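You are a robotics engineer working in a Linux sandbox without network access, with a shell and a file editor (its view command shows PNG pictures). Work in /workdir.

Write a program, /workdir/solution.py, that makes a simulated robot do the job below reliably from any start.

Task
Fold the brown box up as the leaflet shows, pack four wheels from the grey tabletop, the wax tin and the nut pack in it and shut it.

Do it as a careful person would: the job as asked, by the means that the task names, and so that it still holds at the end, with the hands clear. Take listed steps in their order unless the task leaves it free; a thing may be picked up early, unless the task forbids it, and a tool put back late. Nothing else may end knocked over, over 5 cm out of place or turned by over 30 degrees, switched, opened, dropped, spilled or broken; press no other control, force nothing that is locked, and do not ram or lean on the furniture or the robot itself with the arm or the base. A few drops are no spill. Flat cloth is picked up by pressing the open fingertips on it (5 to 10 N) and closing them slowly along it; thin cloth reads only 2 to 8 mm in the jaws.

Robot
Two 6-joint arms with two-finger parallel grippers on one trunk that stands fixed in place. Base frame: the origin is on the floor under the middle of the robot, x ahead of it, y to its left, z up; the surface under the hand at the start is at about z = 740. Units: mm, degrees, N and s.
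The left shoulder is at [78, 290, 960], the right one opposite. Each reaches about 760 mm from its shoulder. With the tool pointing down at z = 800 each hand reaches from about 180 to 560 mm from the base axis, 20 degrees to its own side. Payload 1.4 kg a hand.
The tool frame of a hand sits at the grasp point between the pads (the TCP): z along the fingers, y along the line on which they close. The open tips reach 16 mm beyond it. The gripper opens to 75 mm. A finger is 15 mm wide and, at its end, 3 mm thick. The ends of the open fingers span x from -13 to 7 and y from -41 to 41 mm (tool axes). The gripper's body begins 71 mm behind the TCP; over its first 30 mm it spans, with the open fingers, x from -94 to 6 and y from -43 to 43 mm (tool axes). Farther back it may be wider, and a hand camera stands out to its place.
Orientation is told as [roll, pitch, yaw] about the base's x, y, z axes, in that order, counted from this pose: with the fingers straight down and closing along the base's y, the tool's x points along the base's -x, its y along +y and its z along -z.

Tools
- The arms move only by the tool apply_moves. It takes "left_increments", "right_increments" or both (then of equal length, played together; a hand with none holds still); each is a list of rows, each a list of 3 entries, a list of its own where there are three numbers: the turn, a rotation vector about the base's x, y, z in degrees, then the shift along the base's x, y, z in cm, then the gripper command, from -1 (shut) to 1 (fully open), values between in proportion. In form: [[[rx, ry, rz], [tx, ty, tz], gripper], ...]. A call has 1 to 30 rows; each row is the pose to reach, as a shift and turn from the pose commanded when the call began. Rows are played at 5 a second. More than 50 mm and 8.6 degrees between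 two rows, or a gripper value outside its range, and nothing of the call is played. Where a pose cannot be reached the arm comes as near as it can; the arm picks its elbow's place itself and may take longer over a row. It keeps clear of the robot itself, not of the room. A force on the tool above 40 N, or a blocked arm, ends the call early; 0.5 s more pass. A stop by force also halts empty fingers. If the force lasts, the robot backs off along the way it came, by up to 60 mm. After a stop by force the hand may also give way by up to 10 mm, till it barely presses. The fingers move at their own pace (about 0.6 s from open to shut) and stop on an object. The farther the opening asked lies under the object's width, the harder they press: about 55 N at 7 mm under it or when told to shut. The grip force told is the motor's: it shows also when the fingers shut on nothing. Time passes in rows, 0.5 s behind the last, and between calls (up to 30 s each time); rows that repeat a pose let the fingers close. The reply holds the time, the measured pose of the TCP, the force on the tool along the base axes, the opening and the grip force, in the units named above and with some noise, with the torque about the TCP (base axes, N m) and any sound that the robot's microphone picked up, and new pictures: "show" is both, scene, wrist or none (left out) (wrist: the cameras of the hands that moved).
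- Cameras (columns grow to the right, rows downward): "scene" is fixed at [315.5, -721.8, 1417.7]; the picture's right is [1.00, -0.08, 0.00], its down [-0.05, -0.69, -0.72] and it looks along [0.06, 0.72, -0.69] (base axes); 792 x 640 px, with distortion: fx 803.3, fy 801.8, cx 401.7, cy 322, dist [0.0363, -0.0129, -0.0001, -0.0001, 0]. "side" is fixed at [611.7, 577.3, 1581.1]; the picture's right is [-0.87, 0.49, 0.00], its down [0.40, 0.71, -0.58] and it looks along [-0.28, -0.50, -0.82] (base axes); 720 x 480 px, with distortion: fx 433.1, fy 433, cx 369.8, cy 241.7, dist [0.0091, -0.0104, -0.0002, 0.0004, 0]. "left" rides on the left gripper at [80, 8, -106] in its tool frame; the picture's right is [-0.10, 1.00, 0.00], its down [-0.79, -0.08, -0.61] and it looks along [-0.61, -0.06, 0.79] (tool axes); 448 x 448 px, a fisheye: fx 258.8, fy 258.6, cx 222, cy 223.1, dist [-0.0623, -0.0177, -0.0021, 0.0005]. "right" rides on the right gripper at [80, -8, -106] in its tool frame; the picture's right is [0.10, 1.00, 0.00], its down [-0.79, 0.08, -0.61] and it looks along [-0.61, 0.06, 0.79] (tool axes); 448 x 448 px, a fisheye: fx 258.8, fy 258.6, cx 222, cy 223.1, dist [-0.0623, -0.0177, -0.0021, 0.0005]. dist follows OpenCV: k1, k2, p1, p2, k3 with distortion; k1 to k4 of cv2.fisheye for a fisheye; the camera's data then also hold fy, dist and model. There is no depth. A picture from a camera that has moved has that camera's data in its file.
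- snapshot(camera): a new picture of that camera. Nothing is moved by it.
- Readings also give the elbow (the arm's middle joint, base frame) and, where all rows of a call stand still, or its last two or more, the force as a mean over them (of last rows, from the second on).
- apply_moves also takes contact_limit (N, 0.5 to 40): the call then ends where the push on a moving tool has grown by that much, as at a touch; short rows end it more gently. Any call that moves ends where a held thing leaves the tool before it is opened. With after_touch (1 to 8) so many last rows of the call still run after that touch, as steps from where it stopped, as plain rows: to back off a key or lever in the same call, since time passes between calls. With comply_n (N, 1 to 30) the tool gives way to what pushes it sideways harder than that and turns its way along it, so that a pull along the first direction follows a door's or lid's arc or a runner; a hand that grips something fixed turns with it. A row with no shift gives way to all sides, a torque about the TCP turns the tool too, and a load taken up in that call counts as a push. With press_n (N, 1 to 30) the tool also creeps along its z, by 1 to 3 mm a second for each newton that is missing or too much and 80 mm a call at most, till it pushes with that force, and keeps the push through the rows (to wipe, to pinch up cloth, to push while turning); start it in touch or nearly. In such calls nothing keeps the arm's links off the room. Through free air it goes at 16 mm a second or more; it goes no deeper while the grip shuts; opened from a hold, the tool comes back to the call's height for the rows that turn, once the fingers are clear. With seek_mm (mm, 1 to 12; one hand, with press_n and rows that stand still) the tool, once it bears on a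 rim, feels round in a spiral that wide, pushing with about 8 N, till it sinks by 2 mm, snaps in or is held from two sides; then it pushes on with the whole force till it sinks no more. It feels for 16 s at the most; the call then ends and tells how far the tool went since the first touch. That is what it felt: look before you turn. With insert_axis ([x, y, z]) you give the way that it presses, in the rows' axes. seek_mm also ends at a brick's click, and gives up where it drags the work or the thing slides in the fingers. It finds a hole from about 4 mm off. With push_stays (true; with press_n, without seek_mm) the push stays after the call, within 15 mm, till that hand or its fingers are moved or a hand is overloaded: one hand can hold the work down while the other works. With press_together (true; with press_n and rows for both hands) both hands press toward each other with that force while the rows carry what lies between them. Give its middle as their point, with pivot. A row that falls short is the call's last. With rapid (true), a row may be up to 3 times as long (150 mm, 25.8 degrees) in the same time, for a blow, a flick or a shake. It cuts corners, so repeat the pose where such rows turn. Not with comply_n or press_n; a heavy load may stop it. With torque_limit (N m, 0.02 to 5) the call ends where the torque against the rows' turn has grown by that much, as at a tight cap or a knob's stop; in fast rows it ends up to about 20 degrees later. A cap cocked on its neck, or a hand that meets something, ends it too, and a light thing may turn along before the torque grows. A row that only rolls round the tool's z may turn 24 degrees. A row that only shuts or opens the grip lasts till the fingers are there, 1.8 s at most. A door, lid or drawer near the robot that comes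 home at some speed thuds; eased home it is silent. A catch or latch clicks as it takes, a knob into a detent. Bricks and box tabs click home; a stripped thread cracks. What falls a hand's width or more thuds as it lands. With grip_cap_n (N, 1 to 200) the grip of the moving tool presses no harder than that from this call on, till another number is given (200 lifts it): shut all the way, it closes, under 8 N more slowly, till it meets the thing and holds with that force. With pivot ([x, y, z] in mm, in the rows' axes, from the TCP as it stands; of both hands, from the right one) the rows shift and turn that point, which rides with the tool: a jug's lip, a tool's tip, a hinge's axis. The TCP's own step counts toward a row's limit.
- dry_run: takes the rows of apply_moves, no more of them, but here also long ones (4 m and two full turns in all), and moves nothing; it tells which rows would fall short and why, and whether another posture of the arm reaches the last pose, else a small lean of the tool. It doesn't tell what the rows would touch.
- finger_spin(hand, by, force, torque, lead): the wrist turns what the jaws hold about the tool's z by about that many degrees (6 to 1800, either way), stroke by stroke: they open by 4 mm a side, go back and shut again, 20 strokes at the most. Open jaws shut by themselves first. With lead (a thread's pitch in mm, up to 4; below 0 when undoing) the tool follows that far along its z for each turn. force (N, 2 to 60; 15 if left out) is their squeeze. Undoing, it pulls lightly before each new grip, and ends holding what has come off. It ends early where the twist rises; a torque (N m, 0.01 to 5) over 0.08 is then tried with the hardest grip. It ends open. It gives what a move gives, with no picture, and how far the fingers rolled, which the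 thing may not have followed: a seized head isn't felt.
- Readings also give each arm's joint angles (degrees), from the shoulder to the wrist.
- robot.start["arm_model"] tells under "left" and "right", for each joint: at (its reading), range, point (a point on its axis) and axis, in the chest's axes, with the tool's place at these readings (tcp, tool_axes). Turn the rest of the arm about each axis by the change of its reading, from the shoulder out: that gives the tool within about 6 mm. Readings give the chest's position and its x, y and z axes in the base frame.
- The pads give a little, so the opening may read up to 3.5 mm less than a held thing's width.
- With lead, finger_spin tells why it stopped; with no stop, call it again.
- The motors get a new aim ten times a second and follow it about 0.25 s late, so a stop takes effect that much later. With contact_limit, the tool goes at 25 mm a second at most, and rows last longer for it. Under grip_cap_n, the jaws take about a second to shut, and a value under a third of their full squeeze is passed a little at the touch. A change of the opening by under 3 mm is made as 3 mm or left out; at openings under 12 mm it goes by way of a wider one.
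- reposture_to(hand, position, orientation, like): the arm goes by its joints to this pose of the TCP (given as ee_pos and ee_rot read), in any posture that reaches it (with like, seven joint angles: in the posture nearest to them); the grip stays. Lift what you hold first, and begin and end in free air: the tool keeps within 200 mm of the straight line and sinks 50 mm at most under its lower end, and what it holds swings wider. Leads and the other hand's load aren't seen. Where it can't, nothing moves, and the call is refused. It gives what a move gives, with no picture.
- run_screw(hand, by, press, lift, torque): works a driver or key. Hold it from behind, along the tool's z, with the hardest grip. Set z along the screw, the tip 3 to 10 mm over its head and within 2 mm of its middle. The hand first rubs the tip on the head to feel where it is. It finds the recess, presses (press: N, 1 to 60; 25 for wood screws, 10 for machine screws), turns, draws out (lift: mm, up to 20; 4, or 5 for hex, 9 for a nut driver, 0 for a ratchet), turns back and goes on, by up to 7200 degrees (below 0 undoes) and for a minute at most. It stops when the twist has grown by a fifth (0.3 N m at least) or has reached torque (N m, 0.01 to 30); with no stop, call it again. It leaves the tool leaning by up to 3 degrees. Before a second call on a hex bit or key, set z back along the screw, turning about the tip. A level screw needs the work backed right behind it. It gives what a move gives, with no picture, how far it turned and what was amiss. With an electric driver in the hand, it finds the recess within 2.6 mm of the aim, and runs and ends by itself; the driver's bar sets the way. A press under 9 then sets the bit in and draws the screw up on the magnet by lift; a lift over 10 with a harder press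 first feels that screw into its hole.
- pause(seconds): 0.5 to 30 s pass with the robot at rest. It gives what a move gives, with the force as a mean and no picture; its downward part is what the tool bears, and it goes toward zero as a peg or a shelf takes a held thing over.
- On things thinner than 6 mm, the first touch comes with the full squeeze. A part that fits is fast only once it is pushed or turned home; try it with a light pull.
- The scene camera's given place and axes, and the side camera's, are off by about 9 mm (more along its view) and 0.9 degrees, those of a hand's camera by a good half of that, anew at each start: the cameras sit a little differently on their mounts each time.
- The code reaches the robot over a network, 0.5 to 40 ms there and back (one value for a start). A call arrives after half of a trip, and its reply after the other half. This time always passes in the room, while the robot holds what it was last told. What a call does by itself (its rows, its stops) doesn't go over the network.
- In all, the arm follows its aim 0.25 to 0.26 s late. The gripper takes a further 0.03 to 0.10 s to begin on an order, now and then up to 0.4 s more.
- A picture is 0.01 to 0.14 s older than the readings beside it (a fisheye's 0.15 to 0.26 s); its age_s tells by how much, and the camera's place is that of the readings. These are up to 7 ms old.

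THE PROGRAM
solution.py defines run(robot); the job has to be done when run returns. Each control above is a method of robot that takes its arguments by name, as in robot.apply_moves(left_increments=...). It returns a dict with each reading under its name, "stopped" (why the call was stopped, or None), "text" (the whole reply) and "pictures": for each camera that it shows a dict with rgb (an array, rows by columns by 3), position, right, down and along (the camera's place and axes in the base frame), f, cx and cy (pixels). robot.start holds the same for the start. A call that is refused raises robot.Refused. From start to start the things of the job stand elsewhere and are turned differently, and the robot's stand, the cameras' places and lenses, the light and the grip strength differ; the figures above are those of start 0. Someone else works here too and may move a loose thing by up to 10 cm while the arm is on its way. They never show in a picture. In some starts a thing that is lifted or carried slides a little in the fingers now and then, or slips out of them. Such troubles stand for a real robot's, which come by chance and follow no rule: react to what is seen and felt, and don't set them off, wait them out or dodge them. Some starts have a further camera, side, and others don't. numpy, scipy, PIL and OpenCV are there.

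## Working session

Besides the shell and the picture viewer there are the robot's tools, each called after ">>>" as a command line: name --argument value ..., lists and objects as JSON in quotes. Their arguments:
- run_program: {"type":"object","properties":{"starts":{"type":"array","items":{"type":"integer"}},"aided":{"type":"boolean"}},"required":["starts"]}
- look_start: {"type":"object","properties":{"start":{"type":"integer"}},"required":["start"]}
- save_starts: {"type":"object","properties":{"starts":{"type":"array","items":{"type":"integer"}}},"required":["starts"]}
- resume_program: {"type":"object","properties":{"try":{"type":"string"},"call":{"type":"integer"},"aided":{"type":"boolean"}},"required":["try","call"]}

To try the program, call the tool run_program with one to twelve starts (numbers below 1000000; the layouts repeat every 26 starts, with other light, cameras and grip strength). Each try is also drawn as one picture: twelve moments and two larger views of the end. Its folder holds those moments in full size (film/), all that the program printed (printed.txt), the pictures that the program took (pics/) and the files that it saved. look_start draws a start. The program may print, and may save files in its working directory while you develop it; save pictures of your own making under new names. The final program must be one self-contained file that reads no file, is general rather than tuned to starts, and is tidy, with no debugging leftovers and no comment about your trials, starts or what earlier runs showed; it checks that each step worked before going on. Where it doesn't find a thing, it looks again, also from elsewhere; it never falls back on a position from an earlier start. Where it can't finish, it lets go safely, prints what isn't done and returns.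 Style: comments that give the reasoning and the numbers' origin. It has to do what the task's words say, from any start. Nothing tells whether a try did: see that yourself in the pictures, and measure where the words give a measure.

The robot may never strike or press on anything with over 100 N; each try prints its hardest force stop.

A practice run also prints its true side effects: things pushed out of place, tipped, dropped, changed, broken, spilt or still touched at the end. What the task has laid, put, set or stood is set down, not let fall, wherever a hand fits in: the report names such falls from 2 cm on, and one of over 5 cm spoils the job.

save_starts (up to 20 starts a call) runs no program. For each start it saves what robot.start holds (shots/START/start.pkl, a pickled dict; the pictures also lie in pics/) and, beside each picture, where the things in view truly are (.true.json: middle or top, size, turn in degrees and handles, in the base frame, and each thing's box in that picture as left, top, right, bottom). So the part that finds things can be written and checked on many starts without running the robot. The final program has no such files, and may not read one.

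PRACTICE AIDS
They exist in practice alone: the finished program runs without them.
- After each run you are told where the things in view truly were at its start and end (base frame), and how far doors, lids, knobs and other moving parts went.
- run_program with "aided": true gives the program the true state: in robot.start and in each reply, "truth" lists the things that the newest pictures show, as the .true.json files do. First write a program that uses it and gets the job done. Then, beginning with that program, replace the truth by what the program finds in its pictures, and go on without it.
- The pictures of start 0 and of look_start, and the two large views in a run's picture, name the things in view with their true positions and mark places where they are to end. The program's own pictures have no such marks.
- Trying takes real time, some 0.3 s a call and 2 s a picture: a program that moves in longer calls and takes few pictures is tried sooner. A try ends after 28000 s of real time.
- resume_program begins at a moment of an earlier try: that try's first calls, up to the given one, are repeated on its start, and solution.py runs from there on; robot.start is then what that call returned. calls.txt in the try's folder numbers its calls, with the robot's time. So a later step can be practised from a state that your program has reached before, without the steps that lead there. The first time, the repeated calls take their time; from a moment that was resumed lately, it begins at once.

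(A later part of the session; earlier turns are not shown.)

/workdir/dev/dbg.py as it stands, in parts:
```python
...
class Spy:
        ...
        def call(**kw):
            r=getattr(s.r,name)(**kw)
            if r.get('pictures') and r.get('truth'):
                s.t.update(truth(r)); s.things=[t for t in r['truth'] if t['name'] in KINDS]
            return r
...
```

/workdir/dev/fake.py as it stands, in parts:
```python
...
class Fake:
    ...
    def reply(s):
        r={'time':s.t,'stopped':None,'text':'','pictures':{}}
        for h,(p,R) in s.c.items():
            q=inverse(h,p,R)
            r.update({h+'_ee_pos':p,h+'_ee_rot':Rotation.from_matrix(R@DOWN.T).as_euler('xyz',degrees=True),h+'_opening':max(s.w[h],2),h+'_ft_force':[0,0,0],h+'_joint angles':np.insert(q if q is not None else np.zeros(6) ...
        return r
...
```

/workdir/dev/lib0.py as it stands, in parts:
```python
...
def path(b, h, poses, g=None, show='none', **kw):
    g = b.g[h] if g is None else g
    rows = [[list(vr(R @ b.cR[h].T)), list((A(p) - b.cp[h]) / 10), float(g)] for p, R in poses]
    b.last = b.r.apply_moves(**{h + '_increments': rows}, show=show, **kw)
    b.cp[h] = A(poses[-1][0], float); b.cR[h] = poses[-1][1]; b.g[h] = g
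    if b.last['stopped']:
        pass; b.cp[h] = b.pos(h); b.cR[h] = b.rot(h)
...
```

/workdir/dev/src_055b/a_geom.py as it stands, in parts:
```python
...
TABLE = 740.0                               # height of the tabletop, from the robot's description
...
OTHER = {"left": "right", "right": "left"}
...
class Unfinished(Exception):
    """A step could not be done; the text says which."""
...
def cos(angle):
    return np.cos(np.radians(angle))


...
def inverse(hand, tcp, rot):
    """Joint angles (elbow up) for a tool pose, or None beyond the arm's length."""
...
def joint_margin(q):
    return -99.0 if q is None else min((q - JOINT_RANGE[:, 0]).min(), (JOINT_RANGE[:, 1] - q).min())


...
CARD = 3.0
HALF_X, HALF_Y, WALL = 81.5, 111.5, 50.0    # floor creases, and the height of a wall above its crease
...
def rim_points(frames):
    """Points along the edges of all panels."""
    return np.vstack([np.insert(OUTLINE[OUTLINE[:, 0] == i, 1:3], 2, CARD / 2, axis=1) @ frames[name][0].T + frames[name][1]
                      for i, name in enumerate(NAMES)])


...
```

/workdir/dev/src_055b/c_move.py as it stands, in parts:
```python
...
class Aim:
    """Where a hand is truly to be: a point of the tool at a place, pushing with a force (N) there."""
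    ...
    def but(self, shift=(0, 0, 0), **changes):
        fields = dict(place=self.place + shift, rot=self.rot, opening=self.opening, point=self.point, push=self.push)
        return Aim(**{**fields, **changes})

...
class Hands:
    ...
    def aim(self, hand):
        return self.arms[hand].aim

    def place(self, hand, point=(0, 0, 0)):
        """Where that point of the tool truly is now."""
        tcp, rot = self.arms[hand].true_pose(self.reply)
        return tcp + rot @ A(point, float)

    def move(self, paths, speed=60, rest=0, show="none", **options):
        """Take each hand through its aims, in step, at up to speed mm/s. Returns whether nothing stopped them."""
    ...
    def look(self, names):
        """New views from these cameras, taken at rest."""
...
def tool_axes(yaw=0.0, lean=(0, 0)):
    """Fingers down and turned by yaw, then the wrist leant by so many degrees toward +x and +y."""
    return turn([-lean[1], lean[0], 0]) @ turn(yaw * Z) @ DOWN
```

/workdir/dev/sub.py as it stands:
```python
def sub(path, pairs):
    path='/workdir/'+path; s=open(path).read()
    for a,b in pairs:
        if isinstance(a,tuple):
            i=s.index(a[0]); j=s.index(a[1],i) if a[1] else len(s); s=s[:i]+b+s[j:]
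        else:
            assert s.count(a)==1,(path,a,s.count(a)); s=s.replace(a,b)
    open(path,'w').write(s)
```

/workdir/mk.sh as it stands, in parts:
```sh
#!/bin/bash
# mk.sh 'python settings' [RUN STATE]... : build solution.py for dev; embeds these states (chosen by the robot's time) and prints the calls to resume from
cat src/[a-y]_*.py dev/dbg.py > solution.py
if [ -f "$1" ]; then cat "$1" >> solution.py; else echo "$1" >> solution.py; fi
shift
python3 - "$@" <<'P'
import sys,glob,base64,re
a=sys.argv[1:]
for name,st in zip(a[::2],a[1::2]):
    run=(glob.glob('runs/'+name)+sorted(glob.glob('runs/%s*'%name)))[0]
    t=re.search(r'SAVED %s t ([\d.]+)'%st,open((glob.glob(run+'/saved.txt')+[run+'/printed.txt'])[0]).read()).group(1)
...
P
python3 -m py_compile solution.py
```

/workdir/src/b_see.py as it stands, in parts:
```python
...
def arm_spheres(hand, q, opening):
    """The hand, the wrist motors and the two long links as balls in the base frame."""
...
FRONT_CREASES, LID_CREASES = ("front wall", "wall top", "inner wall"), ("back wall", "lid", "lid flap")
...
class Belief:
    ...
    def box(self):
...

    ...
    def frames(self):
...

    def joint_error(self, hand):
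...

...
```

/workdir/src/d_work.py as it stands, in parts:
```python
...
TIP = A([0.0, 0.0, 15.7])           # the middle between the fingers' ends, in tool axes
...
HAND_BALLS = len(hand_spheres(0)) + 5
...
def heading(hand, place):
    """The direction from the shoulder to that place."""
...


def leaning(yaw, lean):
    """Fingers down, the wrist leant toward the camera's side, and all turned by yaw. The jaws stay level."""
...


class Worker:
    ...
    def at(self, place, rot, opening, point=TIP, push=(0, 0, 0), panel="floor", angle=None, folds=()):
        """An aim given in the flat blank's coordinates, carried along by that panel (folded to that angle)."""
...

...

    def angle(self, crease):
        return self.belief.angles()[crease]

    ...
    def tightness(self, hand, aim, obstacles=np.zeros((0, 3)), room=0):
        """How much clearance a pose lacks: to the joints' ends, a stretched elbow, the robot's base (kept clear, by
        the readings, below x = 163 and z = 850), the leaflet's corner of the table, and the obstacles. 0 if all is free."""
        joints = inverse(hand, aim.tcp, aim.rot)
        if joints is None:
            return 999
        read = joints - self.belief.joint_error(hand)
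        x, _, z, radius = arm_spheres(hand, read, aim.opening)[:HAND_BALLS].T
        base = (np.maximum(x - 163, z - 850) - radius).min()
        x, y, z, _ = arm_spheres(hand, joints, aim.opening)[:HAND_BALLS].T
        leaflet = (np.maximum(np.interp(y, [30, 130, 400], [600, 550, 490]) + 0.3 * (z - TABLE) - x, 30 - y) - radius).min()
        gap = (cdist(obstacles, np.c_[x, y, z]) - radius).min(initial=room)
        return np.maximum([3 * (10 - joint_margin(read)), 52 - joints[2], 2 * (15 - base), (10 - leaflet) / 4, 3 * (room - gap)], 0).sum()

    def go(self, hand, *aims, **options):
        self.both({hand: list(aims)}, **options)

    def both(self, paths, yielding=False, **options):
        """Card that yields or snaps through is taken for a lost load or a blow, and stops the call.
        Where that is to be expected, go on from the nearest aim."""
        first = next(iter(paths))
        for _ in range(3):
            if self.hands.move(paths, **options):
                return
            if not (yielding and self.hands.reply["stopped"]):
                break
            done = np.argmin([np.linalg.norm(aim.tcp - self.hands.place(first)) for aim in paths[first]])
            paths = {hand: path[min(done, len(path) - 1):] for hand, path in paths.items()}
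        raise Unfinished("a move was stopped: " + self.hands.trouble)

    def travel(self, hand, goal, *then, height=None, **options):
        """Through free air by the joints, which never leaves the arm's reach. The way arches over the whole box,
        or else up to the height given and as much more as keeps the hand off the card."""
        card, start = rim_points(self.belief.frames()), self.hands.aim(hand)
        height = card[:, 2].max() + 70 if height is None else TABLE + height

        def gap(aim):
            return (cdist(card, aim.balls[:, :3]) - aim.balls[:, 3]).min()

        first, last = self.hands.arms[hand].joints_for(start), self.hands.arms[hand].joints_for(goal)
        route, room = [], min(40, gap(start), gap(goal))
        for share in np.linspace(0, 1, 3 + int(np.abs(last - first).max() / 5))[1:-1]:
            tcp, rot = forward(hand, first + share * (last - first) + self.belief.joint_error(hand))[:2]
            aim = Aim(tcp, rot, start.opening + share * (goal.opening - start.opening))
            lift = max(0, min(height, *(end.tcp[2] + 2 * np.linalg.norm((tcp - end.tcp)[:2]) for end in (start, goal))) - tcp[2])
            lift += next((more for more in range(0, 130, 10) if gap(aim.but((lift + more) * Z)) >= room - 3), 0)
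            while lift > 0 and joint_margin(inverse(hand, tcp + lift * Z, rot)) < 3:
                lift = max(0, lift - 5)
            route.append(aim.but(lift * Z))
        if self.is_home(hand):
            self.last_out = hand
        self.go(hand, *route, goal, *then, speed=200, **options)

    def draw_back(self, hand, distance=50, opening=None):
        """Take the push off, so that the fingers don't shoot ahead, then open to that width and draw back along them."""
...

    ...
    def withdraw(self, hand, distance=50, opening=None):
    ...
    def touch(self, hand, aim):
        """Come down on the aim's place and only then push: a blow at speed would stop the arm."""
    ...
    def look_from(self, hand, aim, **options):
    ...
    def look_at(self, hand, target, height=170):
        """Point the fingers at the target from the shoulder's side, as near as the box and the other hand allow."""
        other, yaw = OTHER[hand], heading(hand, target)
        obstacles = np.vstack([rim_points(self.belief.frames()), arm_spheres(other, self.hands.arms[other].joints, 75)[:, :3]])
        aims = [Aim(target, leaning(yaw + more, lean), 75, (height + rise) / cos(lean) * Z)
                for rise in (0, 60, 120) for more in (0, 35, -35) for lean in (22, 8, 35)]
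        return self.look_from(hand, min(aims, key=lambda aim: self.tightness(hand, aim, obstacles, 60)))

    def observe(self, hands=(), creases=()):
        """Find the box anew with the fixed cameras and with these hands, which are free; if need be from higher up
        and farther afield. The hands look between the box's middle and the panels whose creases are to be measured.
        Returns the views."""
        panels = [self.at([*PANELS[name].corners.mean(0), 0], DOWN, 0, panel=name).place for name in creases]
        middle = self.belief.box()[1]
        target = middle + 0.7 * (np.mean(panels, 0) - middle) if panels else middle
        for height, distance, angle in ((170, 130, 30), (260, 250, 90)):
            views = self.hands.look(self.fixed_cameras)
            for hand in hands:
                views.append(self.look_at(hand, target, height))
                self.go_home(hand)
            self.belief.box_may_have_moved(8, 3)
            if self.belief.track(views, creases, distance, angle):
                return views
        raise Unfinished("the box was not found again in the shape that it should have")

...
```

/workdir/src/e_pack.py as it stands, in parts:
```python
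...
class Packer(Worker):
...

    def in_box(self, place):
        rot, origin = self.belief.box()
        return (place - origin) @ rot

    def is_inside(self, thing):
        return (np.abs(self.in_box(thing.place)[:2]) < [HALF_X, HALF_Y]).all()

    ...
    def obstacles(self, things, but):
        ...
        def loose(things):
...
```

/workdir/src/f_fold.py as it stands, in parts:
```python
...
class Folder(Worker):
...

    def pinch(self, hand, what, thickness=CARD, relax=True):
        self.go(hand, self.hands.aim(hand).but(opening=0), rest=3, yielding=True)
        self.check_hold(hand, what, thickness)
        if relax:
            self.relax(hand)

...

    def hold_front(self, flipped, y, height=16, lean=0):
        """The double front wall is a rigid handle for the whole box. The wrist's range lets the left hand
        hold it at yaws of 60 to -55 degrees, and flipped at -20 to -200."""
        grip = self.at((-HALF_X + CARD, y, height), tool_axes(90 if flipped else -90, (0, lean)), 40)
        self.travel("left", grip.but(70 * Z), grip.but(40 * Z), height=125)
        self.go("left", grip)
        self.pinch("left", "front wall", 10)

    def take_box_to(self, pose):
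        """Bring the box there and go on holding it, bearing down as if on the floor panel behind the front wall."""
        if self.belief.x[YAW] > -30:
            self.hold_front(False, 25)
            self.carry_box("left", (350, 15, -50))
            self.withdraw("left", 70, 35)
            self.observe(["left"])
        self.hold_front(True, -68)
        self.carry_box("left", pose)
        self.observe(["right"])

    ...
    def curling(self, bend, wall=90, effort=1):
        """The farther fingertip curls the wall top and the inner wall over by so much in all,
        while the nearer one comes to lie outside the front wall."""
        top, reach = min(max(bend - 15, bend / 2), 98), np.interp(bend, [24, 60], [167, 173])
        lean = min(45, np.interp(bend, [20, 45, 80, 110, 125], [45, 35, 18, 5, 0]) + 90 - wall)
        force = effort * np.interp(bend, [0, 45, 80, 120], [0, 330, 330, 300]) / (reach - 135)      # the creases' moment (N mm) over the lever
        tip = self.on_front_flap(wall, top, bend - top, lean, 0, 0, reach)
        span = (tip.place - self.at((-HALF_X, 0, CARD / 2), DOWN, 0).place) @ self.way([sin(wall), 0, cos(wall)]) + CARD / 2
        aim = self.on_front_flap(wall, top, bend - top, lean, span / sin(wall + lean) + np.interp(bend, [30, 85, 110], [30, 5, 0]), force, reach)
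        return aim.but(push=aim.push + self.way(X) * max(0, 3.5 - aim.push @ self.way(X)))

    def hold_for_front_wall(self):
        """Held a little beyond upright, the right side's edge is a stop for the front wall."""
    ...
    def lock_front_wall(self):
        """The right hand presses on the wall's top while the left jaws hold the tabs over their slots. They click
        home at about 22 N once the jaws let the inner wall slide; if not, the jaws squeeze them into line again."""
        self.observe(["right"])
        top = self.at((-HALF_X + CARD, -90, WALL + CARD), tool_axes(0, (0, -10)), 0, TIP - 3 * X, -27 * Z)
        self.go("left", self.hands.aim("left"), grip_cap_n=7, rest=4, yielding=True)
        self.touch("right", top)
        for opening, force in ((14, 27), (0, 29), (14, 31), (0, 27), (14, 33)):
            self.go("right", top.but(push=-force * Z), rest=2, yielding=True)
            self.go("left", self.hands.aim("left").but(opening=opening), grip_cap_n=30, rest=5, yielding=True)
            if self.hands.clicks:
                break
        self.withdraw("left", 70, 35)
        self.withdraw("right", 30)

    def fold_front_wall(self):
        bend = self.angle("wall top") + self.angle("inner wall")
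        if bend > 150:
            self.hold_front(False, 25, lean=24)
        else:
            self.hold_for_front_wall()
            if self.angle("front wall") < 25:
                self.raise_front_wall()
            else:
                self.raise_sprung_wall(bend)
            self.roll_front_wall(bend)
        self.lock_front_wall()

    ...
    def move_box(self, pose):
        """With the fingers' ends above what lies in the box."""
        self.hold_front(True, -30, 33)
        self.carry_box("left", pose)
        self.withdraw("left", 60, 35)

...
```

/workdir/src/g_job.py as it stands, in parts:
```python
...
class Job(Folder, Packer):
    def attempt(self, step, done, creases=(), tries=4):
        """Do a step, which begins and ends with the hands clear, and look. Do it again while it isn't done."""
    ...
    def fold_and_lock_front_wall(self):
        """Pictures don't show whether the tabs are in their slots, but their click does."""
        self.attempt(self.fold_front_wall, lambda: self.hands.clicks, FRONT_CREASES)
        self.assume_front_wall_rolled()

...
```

```bash
cd /workdir && cat dev/fw.py; cat dev/fake.py; ls runs | tail -30; ls dev; nproc; free -g
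```

```text
# fw.py RUN.. : compact spiral record: per frame  T/I/F feL/feR sL/sR dx,dz Fx,Fz
import sys,re
for run in sys.argv[1:]:
    txt=open(f'runs/{run}/trace.txt').read(); txt=txt[txt.index('== 7'):].split('== 8')[0]; print('##',run); out=[]; prev=None
    for l in txt.split('\n'):
        m=re.match(r'\s+(\d+) (roll_front|raise_spru|\w*curl\w*):(\d+) l (\S+) d (\S+) F (\S+) w(\d+)(.*)',l)
        if l.startswith('trying'): out.append((None,'\n  RETRY '+l[20:60]+'\n')); continue
        if 'click' in l: out.append((None,'CLICK'))
        if not m or m[2]=='raise_spru' and '-s' not in sys.argv: continue
        v=dict(re.findall(r'(\w+)=(-?\d+)\b',m[8])); d=m[5].split(','); F=m[6].split(',')
        key=m[4]+m[7] if int(m[7])<30 else m[4]
        s='[%s+%s e%s/%s s%s d%s,%s f%s]'%(v.get('T','?'),v.get('I','?'),v.get('feL','?'),v.get('feR','?'),v.get('sL','?'),d[0],d[2],F[2])
        if out and out[-1][0]==key: out[-1]=(key,s)
        else: out.append((key,s))
    print(' '.join(o[1] for o in out))
# kinematic stand-in: python3 dev/fake.py STARTS [first last] [-v]   (runs src on true layouts; reports tight clearances)
import sys,types,os,glob,json,pickle
sol=types.ModuleType('s'); exec(compile(open('solution.py').read(),'solution.py','exec'),sol.__dict__)
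globals().update({k:v for k,v in sol.__dict__.items() if not k.startswith('__') and k!='print'}); sol.FAKE=True
class Fake:
    def __init__(s,st):
        s.c={h:read_pose(st,h) for h in SIGN}; s.w={h:75 for h in SIGN}; s.t=0; s.m={}; s.start=s.reply(); s.calls=0; s.d=None; s.seen=set()
    def reply(s):
        r={'time':s.t,'stopped':None,'text':'','pictures':{}}
        for h,(p,R) in s.c.items():
            q=inverse(h,p,R)
            r.update({h+'_ee_pos':p,h+'_ee_rot':Rotation.from_matrix(R@DOWN.T).as_euler('xyz',degrees=True),h+'_opening':max(s.w[h],2),h+'_ft_force':[0,0,0],h+'_joint angles':np.insert(q if q is not None else np.zeros(6),2,0)})
        return r
    def pause(s,seconds): s.t+=seconds; return s.reply()
    def apply_moves(s,show=None,**kw):
        c0=dict(s.c); inc={h:kw[h+'_increments'] for h in SIGN if h+'_increments' in kw}; s.calls+=1
        f=sys._getframe(1); names=[]
        while f: names.append(f.f_code.co_name); f=f.f_back
        free='travel' in names; rim=rim_points(s.d.b.frames())
        for k in range(len(next(iter(inc.values())))):
            for h,rows in inc.items():
                r,t,g=rows[k]; s.c[h]=(c0[h][0]+10*A(t),turn(r)@c0[h][1]); s.w[h]=(g+1)*37.5
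            s.t+=.2; B={}
            for h in SIGN:
                q=inverse(h,*s.c[h])
                if q is None: s.m['reach']=-99; continue
                B[h]=arm_spheres(h,q,s.w[h])
                if h in inc:
                    b=B[h]; n=HAND_BALLS
                    s.low('joint',min((q-JOINT_RANGE[:,0]).min(),(JOINT_RANGE[:,1]-q).min())); s.low('elbow',q[2]-20)
                    s.low('body',(np.hypot(np.maximum(b[:n,0]-163,0),np.maximum(b[:n,2]-850,0))-b[:n,3]).min())
                    s.low('table',(b[b[:,3]>12,2]-b[b[:,3]>12,3]).min()-740)
                    s.low('easel',(np.maximum(np.interp(b[:,1],[30,130,400],[600,550,490])+.3*(b[:,2]-740)-b[:,0],30-b[:,1])-b[:,3]).min())
                    if free: s.low('box',(cdist(rim,b[:,:3])-b[:,3]).min())
                    if THINGS and s.d.stage not in(1,15): s.low('things',(cdist(np.vstack([t.rim() for t in THINGS]),b[:,:3])-b[:,3]).min())
            if len(B)==2: s.low('hands',(cdist(B['left'][:,:3],B['right'][:,:3])-B['left'][:,3:]-B['right'][:,3]).min())
        s.t+=.5; return {**s.reply(),'heard':'click' if 'lock_front_wall' in names else ''}
    def low(s,k,v): s.m[k]=min(s.m.get(k,1e9),v)
    def report(s,d,paths,f):
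        lim=dict(joint=4,elbow=12,body=10,table=8,easel=0,hands=18,reach=0,box=3,things=8)
        bad={k:round(v) for k,v in s.m.items() if v<lim[k] or '-v' in sys.argv}
        if bad: print('    %s:%d'%(f.f_code.co_name,f.f_lineno),list(paths),bad)
        s.m={}
sol.Arm.force_for=lambda s,m:np.zeros(3)
sol.Worker.miss=lambda s,h:np.zeros(3)
sol.Hands.look=lambda s,names:[types.SimpleNamespace(name=n) for n in names]
sol.Belief.fit=lambda s,v:[1]; sol.Belief.measure_fingertips=lambda s,v:1; sol.find_things=lambda *a:[]
def track(s,*a,**k):
    if k.get('distance',0)>200: s.x[POSE]=BOX
    return 1
sol.Belief.track=track
sol.Packer.sight=lambda s,v,base=0:list(THINGS)
def opening(s,h):
    L=sys._getframe(1).f_locals
    return L['thickness'] if 'thickness' in L else L['size'][1] if 'size' in L else 50
sol.Worker.opening=opening
pick=sol.Packer.pick
def mypick(s,thing,things,*a):
    g=s.plan_grip(thing,things,*a); r=pick(s,thing,things,*a); s.held=thing,r; s.txt='%s %s %s'%(thing.name,fmt(thing.place[:2]),fmt(g[:3])); return r
sol.Packer.pick=mypick; sd=sol.Packer.set_down
def mysd(s,hand,aim):
    t,(lean,tw)=s.held; yaw=np.degrees(np.arctan2(-aim.rot[0,1],aim.rot[1,1]))
    THINGS[[i for i,o in enumerate(THINGS) if o is t][0]]=Thing(t.name,aim.place,yaw-tw,1); print('  ',s.txt,'->',fmt(aim.place[:2]),'%.0f'%yaw); return sd(s,hand,aim)
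sol.Packer.set_down=mysd
args=[a for a in sys.argv[1:] if a!='-v']
for start in eval(args[0]):
    T={}
    for f in glob.glob(f'shots/{start}/pics/*.true.json'):
        for t in json.load(open(f))['things']:
            if 'centre' in t and 'moves' not in t: T[(t['name'],tuple(t['centre']))]=t
    THINGS=[Thing(n,A([*c[:2],TABLE]),t['yaw'],1) for (n,c),t in T.items() if n in KINDS]
    BOX=[[*c[:2],t['yaw']+90] for (n,c),t in T.items() if n=='brown box'][0]
    r=Fake(pickle.load(open(f'shots/{start}/start.pkl','rb'))); d=r.d=sol.Dev(r); print('start',start,BOX)
    for i,(name,step) in enumerate(d.plan()):
        d.stage=i
        if len(args)>1 and i>int(args[1]): break
        if len(args)==1: print(' ==',i,name,'t=%.0f calls=%d'%(r.t,r.calls))
        if i==7 and os.environ.get('SPRUNG'):
            for n,a in zip(FRONT_CREASES,eval(os.environ['SPRUNG'])): d.b.assume_crease(n,a,1)
        try: step()
        except Unfinished as e: print('FAILED',name,e); break
    print(' t=%.0f calls=%d'%(r.t,r.calls))
055_start8
056_start10
057_start5
058_start26
058_start28
058_start32
058_start35
058_start39
058_start40
058_start42
058_start43
058_start44
058_start45
058_start46
058_start47
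059_start26
059_start28
059_start32
059_start35
059_start39
059_start40
059_start42
059_start43
059_start44
059_start45
059_start46
059_start47
060_start45
061_start45
062_start45
avg.py
blank.npy
cam.py
col.py
dbg.py
e1.py
e10.py
e2.py
e3.py
e4.py
e5.py
e6.py
e60.py
e7.py
e8.py
e9.py
fake.py
fing.py
fit1.py
fit2.py
fit_012_start2.pkl
fit_012_start24.pkl
fw.py
fw.sh
kin.py
l3.png
lag.py
lay.png
lay.py
lib0.py
lst.py
model.py
mont.py
o1.txt
o2.txt
obs.py
ov.py
r2.py
r3.py
r4.py
r5.py
r6.py
reach.py
reg.py
scan_053_start22.pkl
scan_053_start7.pkl
set058.py
sheet0.png
sheet1.png
sheet2.png
side0.png
sol_053.py
src_051
src_053
src_055b
sub.py
t1.py
t10.py
t11.py
t12.py
t13.py
t14.py
t15.py
t16.py
t2.py
t3.py
t4.py
t5.py
t6.py
t7.py
t8.py
t9.py
top.py
topv.png
v.png
v2.png
vis.py
2
               total        used        free      shared  buff/cache   available
Mem:               3           0           3           0           0           3
Swap:              0           0           0
```

```bash
cd /workdir && grep -h -o "trying again, since .*" runs/059_*/trace.txt | cut -c1-200 | sort | uniq -c | sort -rn; echo; grep -n -B6 -A3 "would meet" runs/059_start46/trace.txt | cut -c1-260 | head -40; echo; sed -n '/== 7/,/trying/p' runs/059_start47/trace.txt | tail -14 | cut -c1-260
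```

```text
     12 trying again, since the left hand does not hold the front wall
      3 trying again, since PROVOKED
      1 trying again, since the wheel is not between the jaws
      1 trying again, since the nut pack is not between the jaws
      1 trying again, since a move was stopped: stopped in row 5 (left hand): the held thing left the tool; the commanded pose is now the measured one
      1 trying again, since a move was stopped: right hand out of reach, approached as far as the arm can: row 12 (row 12: the arm would meet the other arm; short by 9.0 mm and 1.0 degrees)
      1 trying again, since a move was stopped: right hand out of reach, approached as far as the arm can: row 12 (row 12: the arm would meet the other arm; short by 19.0 mm and 1.0 degrees)
      1 trying again, since a move was stopped: right hand out of reach, approached as far as the arm can: row 12 (row 12: the arm would meet the other arm; short by 16.0 mm and 1.0 degrees)
      1 trying again, since a move was stopped: right hand out of reach, approached as far as the arm can: row 12 (row 12: the arm would meet the other arm; short by 10.0 mm and 1.0 degrees)
      1 trying again, since a move was stopped: left hand out of reach, approached as far as the arm can: row 3 (row 3: the arm would meet the robot's body; short by 8.0 mm and 0.0 degrees)
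      1 trying again, since a move was stopped: left hand out of reach, approached as far as the arm can: row 1 (row 1: the arm would meet the robot's body; short by 4.0 mm and 0.0 degrees)

343-== 11 fold the right wing (real 1611)
344-  39 hold_front:1395 l -79,-68,56 d 1,0,0 F -1,-0,1 w40 
345-  39 hold_front:1396 l -78,-68,16 d 0,-1,-1 F 0,0,1 w40 
346-  39 hold_front:1397 l -78,-68,16 d -1,-2,-2 F 0,1,2 w8 
347-  39 relax:1339 l -79,-70,14 d 0,0,-0 F 2,4,3 w8 
348-  39 carry_box:1370 l -50,103,14 d -3,-2,1 F -3,-5,0 w8 
349:  39 look_at:1034 r 62,-38,176 d 0,0,0 F 0,-1,2 w75 box=495,-16,742,-111,0 feR=90 I=102 F=90 T=78 sR=89 beR=93 B=38 right hand out of reach, approached as far as the arm can: row 12 (row 12: the arm would meet the other arm; short by 10.0 mm and 1.0 degree
350-  39 OBS 490,-27,-112 -> 490,-27,-112 err [ -5. -11.  -1.] 95% 
351:trying again, since a move was stopped: right hand out of reach, approached as far as the arm can: row 12 (row 12: the arm would meet the other arm; short by 10.0 mm and 1.0 degrees)
352-  39 let_go:1009 r 62,-38,176 d -0,0,-1 F -0,0,2 w75 
353-  39 let_go:1009 r 79,-51,231 d 1,-2,-5 F -0,-1,-2 w75 
354-  39 let_go:1010 r 402,-54,219 d -1,-2,-4 F -1,3,1 w75 
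--
364-  40 OBS 490,-27,-112 -> 487,-25,-112 err [-8.9 -7.9 -1.5] 100% wR=-1/1
365-  40 hold_front:1395 l -78,-68,56 d 0,-1,0 F -0,0,1 w39 
366-  40 hold_front:1396 l -78,-68,16 d 1,-2,-1 F 1,-5,2 w39 
367-  40 hold_front:1397 l -78,-68,16 d 1,-1,-1 F 0,4,2 w8 
368-  40 relax:1339 l -78,-69,15 d 0,-0,0 F -1,4,1 w8 
369-  40 carry_box:1370 l -76,-66,15 d -1,-2,0 F -1,-6,1 w8 
370:  40 look_at:1034 r 65,-37,179 d 0,0,0 F 0,1,0 w75 box=498,-17,742,-111,0 feR=90 I=103 F=90 T=78 sR=89 beR=93 B=37 right hand out of reach, approached as far as the arm can: row 12 (row 12: the arm would meet the other arm; short by 16.0 mm and 1.0 degrees
371-  40 OBS 490,-27,-112 -> 490,-27,-112 err [ -8. -10.  -1.] 100% 
372:trying again, since a move was stopped: right hand out of reach, approached as far as the arm can: row 12 (row 12: the arm would meet the other arm; short by 16.0 mm and 1.0 degrees)
373-  40 let_go:1009 r 65,-37,179 d 1,1,-1 F -1,0,1 w75 
374-  40 let_go:1009 r 83,-50,235 d -0,0,-3 F 3,-1,-2 w75 
375-  40 let_go:1010 r 402,-53,220 d 1,-2,-3 F -1,4,2 w75 
--
385-  41 OBS 490,-27,-112 -> 489,-26,-112 err [-8.7 -8.8 -1.4] 100% wR=-0/1
386-  41 hold_front:1395 l -78,-68,56 d -0,2,-0 F -0,2,2 w40 
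387-  41 hold_front:1396 l -78,-68,16 d -0,-1,0 F -1,-1,1 w40 
388-  41 hold_front:1397 l -78,-68,16 d -1,-2,-2 F -0,5,3 w8 
389-  41 relax:1339 l -79,-70,14 d -1,0,1 F 0,8,0 w8 
390-  41 carry_box:1370 l -78,-69,14 d -1,-2,1 F 0,1,1 w8 
391:  41 look_at:1034 r 62,-37,176 d 0,0,0 F 0,1,1 w75 box=498,-15,742,-111,0 feR=90 F=90 I=104 T=77 sR=89 beR=93 B=36 right hand out of reach, approached as far as the arm can: row 12 (row 12: the arm would meet the other arm; short by 9.0 mm and 1.0 degrees)
392-  41 OBS 490,-27,-112 -> 490,-27,-112 err [ -8. -12.  -1.] 100% I=99/104
393:trying again, since a move was stopped: right hand out of reach, approached as far as the arm can: row 12 (row 12: the arm would meet the other arm; short by 9.0 mm and 1.0 degrees)
394-  41 let_go:1009 r 62,-37,176 d 0,-0,-0 F -2,2,2 w75 
395-  41 let_go:1009 r 79,-50,232 d 1,-0,-5 F 0,0,-2 w75 
396-  41 let_go:1010 r 402,-53,220 d -0,-3,-5 F -1,6,1 w75 
--
405-  42 OBS 490,-27,-112 -> 489,-24,-112 err [-8.8 -9.2 -1.5] 100% wR=-0/1

  26 roll_front:1609 l -41,25,42 d -7,-3,10 F -5,-1,12 w42 box=427,-64,741,-52,0 sR=88 T=66 I=28 F=91 feL=99 beR=-3 feR=104 sL=86
  27 roll_front:1609 l -41,25,42 d -8,-2,7 F -10,-2,14 w42 box=427,-64,741,-52,0 T=67 sR=88 I=34 F=91 feL=99 beR=-3 feR=101 sL=86
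  28 roll_front:1609 l -41,25,42 d -1,-4,-1 F -5,-0,12 w42 box=427,-64,741,-52,0 T=68 sR=89 I=44 F=91 feL=98 beR=-3 feR=101 sL=88
  29 roll_front:1609 l -44,25,34 d 0,-4,-10 F -3,1,7 w39 box=427,-64,741,-52,0 I=54 sR=89 T=81 F=91 feL=93 beR=-3 feR=93 sL=88
  30 roll_front:1609 l -44,25,34 d 1,-3,-11 F -6,-1,5 w39 box=427,-64,741,-52,0 I=53 sR=89 T=82 F=91 feL=93 beR=-3 feR=93 sL=88
  31 roll_front:1609 l -44,25,34 d 1,-2,-11 F -8,-2,5 w39 box=427,-64,741,-52,0 I=53 sR=89 T=82 F=91 feL=93 beR=-3 feR=93 sL=88
  32 roll_front:1609 l -44,25,34 d 1,-3,-11 F -4,-1,2 w39 box=427,-64,741,-52,0 I=53 sR=89 T=82 F=91 feL=93 beR=-3 feR=93 sL=88
  33 roll_front:1610 l -83,25,24 d 1,-4,-8 F -5,1,6 w38 box=427,-64,741,-52,0 I=54 sR=89 F=90 T=88 feL=92 beR=-3 feR=93 sL=89
  34 roll_front:1610 l -83,25,24 d 1,-4,-10 F -4,-0,6 w36 box=427,-64,741,-52,0 I=57 sR=89 F=90 T=89 feL=92 beR=-3 feR=92 sL=89
  35 roll_front:1610 l -83,25,24 d 1,-2,-10 F -6,-1,3 w36 box=427,-64,741,-52,0 I=57 sR=89 F=90 T=89 feL=92 beR=-3 feR=92 sL=89
  36 roll_front:1610 l -83,25,24 d 1,-3,-9 F -2,0,2 w36 box=427,-64,741,-52,0 I=56 sR=89 F=90 T=89 feL=92 beR=-3 feR=92 sL=89
  37 roll_front:1610 l -83,25,19 d -0,-1,-5 F -4,0,-2 w30 box=427,-64,742,-51,0 I=64 sR=89 F=89 T=89 feL=90 beR=-3 feR=90 sL=89
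  38 roll_front:1613 l -73,24,31 d 0,0,0 F 0,-1,-1 w23 box=426,-62,742,-52,0 I=68 F=89 sR=89 T=92 feL=90 beR=-3 feR=90 sL=89 stopped in row 5 (left hand): the held thing left the tool; the commanded pose is now the measured one
trying again, since a move was stopped: stopped in row 5 (left hand): the held thing left the tool; the commanded pose is now the measured one
```

```bash
cd /workdir && cp -r src dev/src_059 && cat > dev/ed.py <<'EOF'
exec(open('dev/sub.py').read())
sub('src/d_work.py',[
("""    def angle(self, crease):
""","""    def in_box(self, place):
        rot, origin = self.belief.box()
        return (place - origin) @ rot

    def angle(self, crease):
"""),
(('        """How much clearance a pose lacks','    def go(self, hand'),
'''        """How much clearance a pose lacks, 0 if none: to the joints' ends, a stretched elbow, the robot's base (kept clear
        below x = 163 and z = 850) and the other arm, all by the readings; to the leaflet's corner, and to the obstacles."""
        joints = inverse(hand, aim.tcp, aim.rot)
        if joints is None:
            return 999
        read = joints - self.belief.joint_error(hand)
        own, other = arm_spheres(hand, read, aim.opening), arm_spheres(OTHER[hand], self.hands.arms[OTHER[hand]].joints, 75)
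        apart = (cdist(own[:, :3], other[:, :3]) - own[:, 3:] - other[:, 3]).min()
        x, _, z, radius = own[:HAND_BALLS].T
        base = (np.maximum(x - 163, z - 850) - radius).min()
        x, y, z, _ = arm_spheres(hand, joints, aim.opening)[:HAND_BALLS].T
        leaflet = (np.maximum(np.interp(y, [30, 130, 400], [600, 550, 490]) + 0.3 * (z - TABLE) - x, 30 - y) - radius).min()
        gap = (cdist(obstacles, np.c_[x, y, z]) - radius).min(initial=room)
        lacks = [3 * (10 - joint_margin(read)), 52 - joints[2], 2 * (20 - base), 3 * (45 - apart), (10 - leaflet) / 4, 3 * (room - gap)]
        return np.maximum(lacks, 0).sum()

'''),
(('        """Card that yields or snaps','    def travel('),
'''        """Card that yields or snaps through is taken for a lost load or a blow, and stops the call.
        Where that is to be expected, go on from the nearest aim; only a third blow is a real obstacle."""
        first, blows = next(iter(paths)), 0
        for _ in range(8):
            if self.hands.move(paths, **options):
                return
            blows += "left the tool" not in self.hands.trouble
            if not (yielding and self.hands.reply["stopped"]) or blows == 3:
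                break
            done = np.argmin([np.linalg.norm(aim.tcp - self.hands.place(first)) for aim in paths[first]])
            paths = {hand: path[min(done, len(path) - 1):] for hand, path in paths.items()}
        raise Unfinished("a move was stopped: " + self.hands.trouble)

'''),
(('        """Point the fingers at the target','    def observe('),
'''        """Point the fingers at the target from the shoulder's side, as near as the box and the other arm allow.
        If the robot ends the move short of that, the view from where the hand got to will do."""
        yaw, card = heading(hand, target), rim_points(self.belief.frames())
        aims = [Aim(target, leaning(yaw + more, lean), 75, (height + rise) / cos(lean) * Z)
                for rise in (0, 60, 120) for more in (0, 35, -35) for lean in (22, 8, 35)]
        try:
            return self.look_from(hand, min(aims, key=lambda aim: self.tightness(hand, aim, card, 60)))
        except Unfinished:
            if self.hands.reply["stopped"]:
                raise
        self.go(hand, self.hands.aim(hand), rest=2, show="wrist")
        return self.hands.look([hand])[0]

'''),
])
sub('src/e_pack.py',[(("    def in_box(self, place):","    def is_inside("),"")])
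sub('src/f_fold.py',[
("""    def pinch(self, hand, what, thickness=CARD, relax=True):
        self.go(hand, self.hands.aim(hand).but(opening=0), rest=3, yielding=True)
""","""    def pinch(self, hand, what, thickness=CARD, relax=True, force=200):
        self.go(hand, self.hands.aim(hand).but(opening=0), rest=3 if force > 55 else 6, grip_cap_n=force, yielding=True)
"""),
("""    def hold_front(self, flipped, y, height=16, lean=0):
        \"\"\"The double front wall is a rigid handle for the whole box. The wrist's range lets the left hand
        hold it at yaws of 60 to -55 degrees, and flipped at -20 to -200.\"\"\"
""","""    def hold_front(self, flipped, y, height=16, lean=0, force=30):
        \"\"\"The double front wall is a rigid handle for the whole box, though a hard squeeze works its tabs loose.
        The wrist's range lets the left hand hold it at yaws of 60 to -55 degrees, and flipped at -20 to -200.\"\"\"
"""),
("""        self.pinch("left", "front wall", 10)
""","""        self.pinch("left", "front wall", 10, force=force)
"""),
("self.hold_front(True, -68)","self.hold_front(True, -68, force=200)"),
("self.hold_front(True, -30, 33)","self.hold_front(True, -30, 33, force=20)"),
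("np.interp(bend, [20, 45, 80, 110, 125], [45, 35, 18, 5, 0])","np.interp(bend, [20, 45, 80, 105, 125], [45, 35, 25, 14, 0])"),
("np.interp(bend, [30, 85, 110], [30, 5, 0])","np.interp(bend, [30, 84, 112], [30, 14, 0])"),
(('        """The right hand presses on the wall\'s top while','    def fold_front_wall('),
'''        """The right hand presses on the wall's top while the left jaws hold the tabs over their slots. They click
        in at about 22 N once the jaws let the inner wall slide; if not, the jaws squeeze them into line again.
        It takes both hands' push to seat them so deep that the wall can serve as a handle."""
        self.observe(["right"])
        top = self.at((-HALF_X + CARD, -90, WALL + CARD), tool_axes(0, (0, -10)), 0, TIP - 3 * X, -27 * Z)
        middle = self.in_box(self.hands.place("left", TIP))[0]
        beside = self.at((middle + 2, 45, WALL + CARD), tool_axes(-90, (0, 24)), 0, TIP + 6.7 * X)
        self.go("left", self.hands.aim("left"), grip_cap_n=7, rest=4, yielding=True)
        self.touch("right", top)
        for opening, force in ((14, 27), (0, 29), (14, 31), (0, 27), (14, 33)):
            self.go("right", top.but(push=-force * Z), rest=2, yielding=True)
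            self.go("left", self.hands.aim("left").but(opening=opening), grip_cap_n=30, rest=5, yielding=True)
            if self.hands.clicks:
                break
        self.draw_back("left", 55, 30)
        if self.hands.clicks:
            self.go("left", beside.but(14 * Z))
            self.go("left", beside.but(-3 * Z), speed=20)
            self.go("left", beside.but(push=-28 * Z), rest=15, yielding=True)
        self.withdraw("left", 40)
        self.withdraw("right", 30)

'''),
("""        else:
            self.hold_for_front_wall()
""","""        else:
            self.hands.clicks = 0
            self.hold_for_front_wall()
"""),
])
sub('src/g_job.py',[
("""        self.attempt(self.fold_front_wall, lambda: self.hands.clicks, FRONT_CREASES)
""","""        self.attempt(self.fold_front_wall, lambda: self.hands.clicks and self.front_bend() > 150, FRONT_CREASES)
""")])
sub('src/f_fold.py',[
("""    def fold_front_wall(self):
        bend = self.angle("wall top") + self.angle("inner wall")
""","""    def front_bend(self):
        return self.angle("wall top") + self.angle("inner wall")

    def fold_front_wall(self):
        bend = self.front_bend()
""")])
EOF
python3 dev/ed.py && ./mk.sh 'Dev.trace=1' && python3 dev/fake.py '[20]' 2>&1 | tail -70
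```

```text
start 20 [399.0, -23.0, -17.0]
 == 0 find the flat box t=0 calls=0
 == 1 make room for folding t=32 calls=11
   wheel 442,192 0,340,20 -> 450,240 -9
    pick:1171 ['left'] {'easel': -1}
    pick:1172 ['left'] {'easel': -11}
    pick:1175 ['left'] {'easel': -11}
    pick:1179 ['left'] {'easel': -7}
   wheel 550,170 8,10,42 -> 290,240 -60
    pick:1161 ['left'] {'easel': -18}
    pick:1171 ['left'] {'easel': -26}
    pick:1172 ['left'] {'easel': -36}
    pick:1175 ['left'] {'easel': -35}
    pick:1179 ['left'] {'easel': -30}
    park:1216 ['left'] {'easel': -1}
   wheel 542,283 13,10,32 -> 410,400 16
   nut pack 481,-293 0,400,20 -> 435,-410 74
   wax tin 620,-297 1,0,32 -> 335,-410 -37
 == 2 slide the flat box into place t=148 calls=70
 == 3 fold the right side up t=148 calls=70
    press:1318 ['left'] {'table': -1}
 == 4 fold the left side up t=238 calls=109
 == 5 fold the right front ear in t=296 calls=133
 == 6 fold the left front ear in t=335 calls=148
 == 7 fold and lock the front wall t=374 calls=163
 == 8 fold the right back ear in t=486 calls=219
 == 9 fold the left back ear in t=556 calls=246
 == 10 raise the back wall and the lid t=594 calls=261
    relax:1349 ['left'] {'body': 9}
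    raise_lid:1689 ['right'] {'joint': 3}
    bear_down:1423 ['left'] {'body': -4}
    raise_lid:1699 ['left'] {'body': 2}
 == 11 fold the right wing t=685 calls=297
    bear_down:1423 ['left'] {'table': 0}
    fold_wing:1721 ['left'] {'joint': 4}
 == 12 fold the left wing t=757 calls=322
    fold_wing:1714 ['right'] {'joint': 3}
 == 13 fold the lid's flap t=827 calls=346
    bear_down:1423 ['left'] {'body': 8}
 == 14 turn the box for packing t=888 calls=369
 == 15 pack the wheels, the wax tin and the nut pack t=916 calls=381
  inside []
   wheel 374,299 0,0,20 -> 362,-89 -40
  inside [('whe', '38,-58', 1)]
   wheel 450,240 0,350,20 -> 311,-46 -40
  inside [('whe', '38,-58', 1), ('whe', '-28,-58', 1)]
   wheel 410,400 0,20,20 -> 436,0 -40
  inside [('whe', '38,58', 1), ('whe', '38,-58', 1), ('whe', '-28,-58', 1)]
   wheel 290,240 0,310,20 -> 386,42 -40
  inside [('whe', '38,58', 1), ('whe', '-28,58', 1), ('whe', '38,-58', 1), ('whe', '-28,-58', 1)]
   wax tin 335,-410 0,340,20 -> 351,-4 50
  inside [('whe', '38,58', 1), ('whe', '-28,58', 1), ('whe', '38,-58', 1), ('whe', '-28,-58', 1), ('wax', '-25,-0', 1)]
   nut pack 435,-410 0,-16,20 -> 399,-44 50
  inside [('whe', '38,58', 1), ('whe', '-28,58', 1), ('whe', '38,-58', 1), ('whe', '-28,-58', 1), ('wax', '-25,-0', 1), ('nut', '38,-0', 1)]
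 == 16 turn the box for shutting t=1141 calls=481
    carry_box:1380 ['left'] {'things': -3}
    move_box:1741 ['left'] {'things': 5}
    move_box:1741 ['left'] {'things': 5}
    move_box:1741 ['left'] {'joint': 4}
 == 17 shut the lid t=1171 calls=493
    shut_lid:1751 ['left'] {'table': 3}
    shut_lid:1754 ['right'] {'joint': 3, 'box': 2}
    shut_lid:1757 ['left'] {'things': 7}
    shut_lid:1760 ['left'] {'table': -5}
    shut_lid:1761 ['left'] {'easel': 0}
    shut_lid:1762 ['left'] {'easel': -3}
 t=1221 calls=518
```

```bash
cd /workdir && ./mk.sh 'Dev.trace=1;TRACE={"roll_front_wall":2,"raise_sprung_wall":2}'
```

```text
(no output)
```

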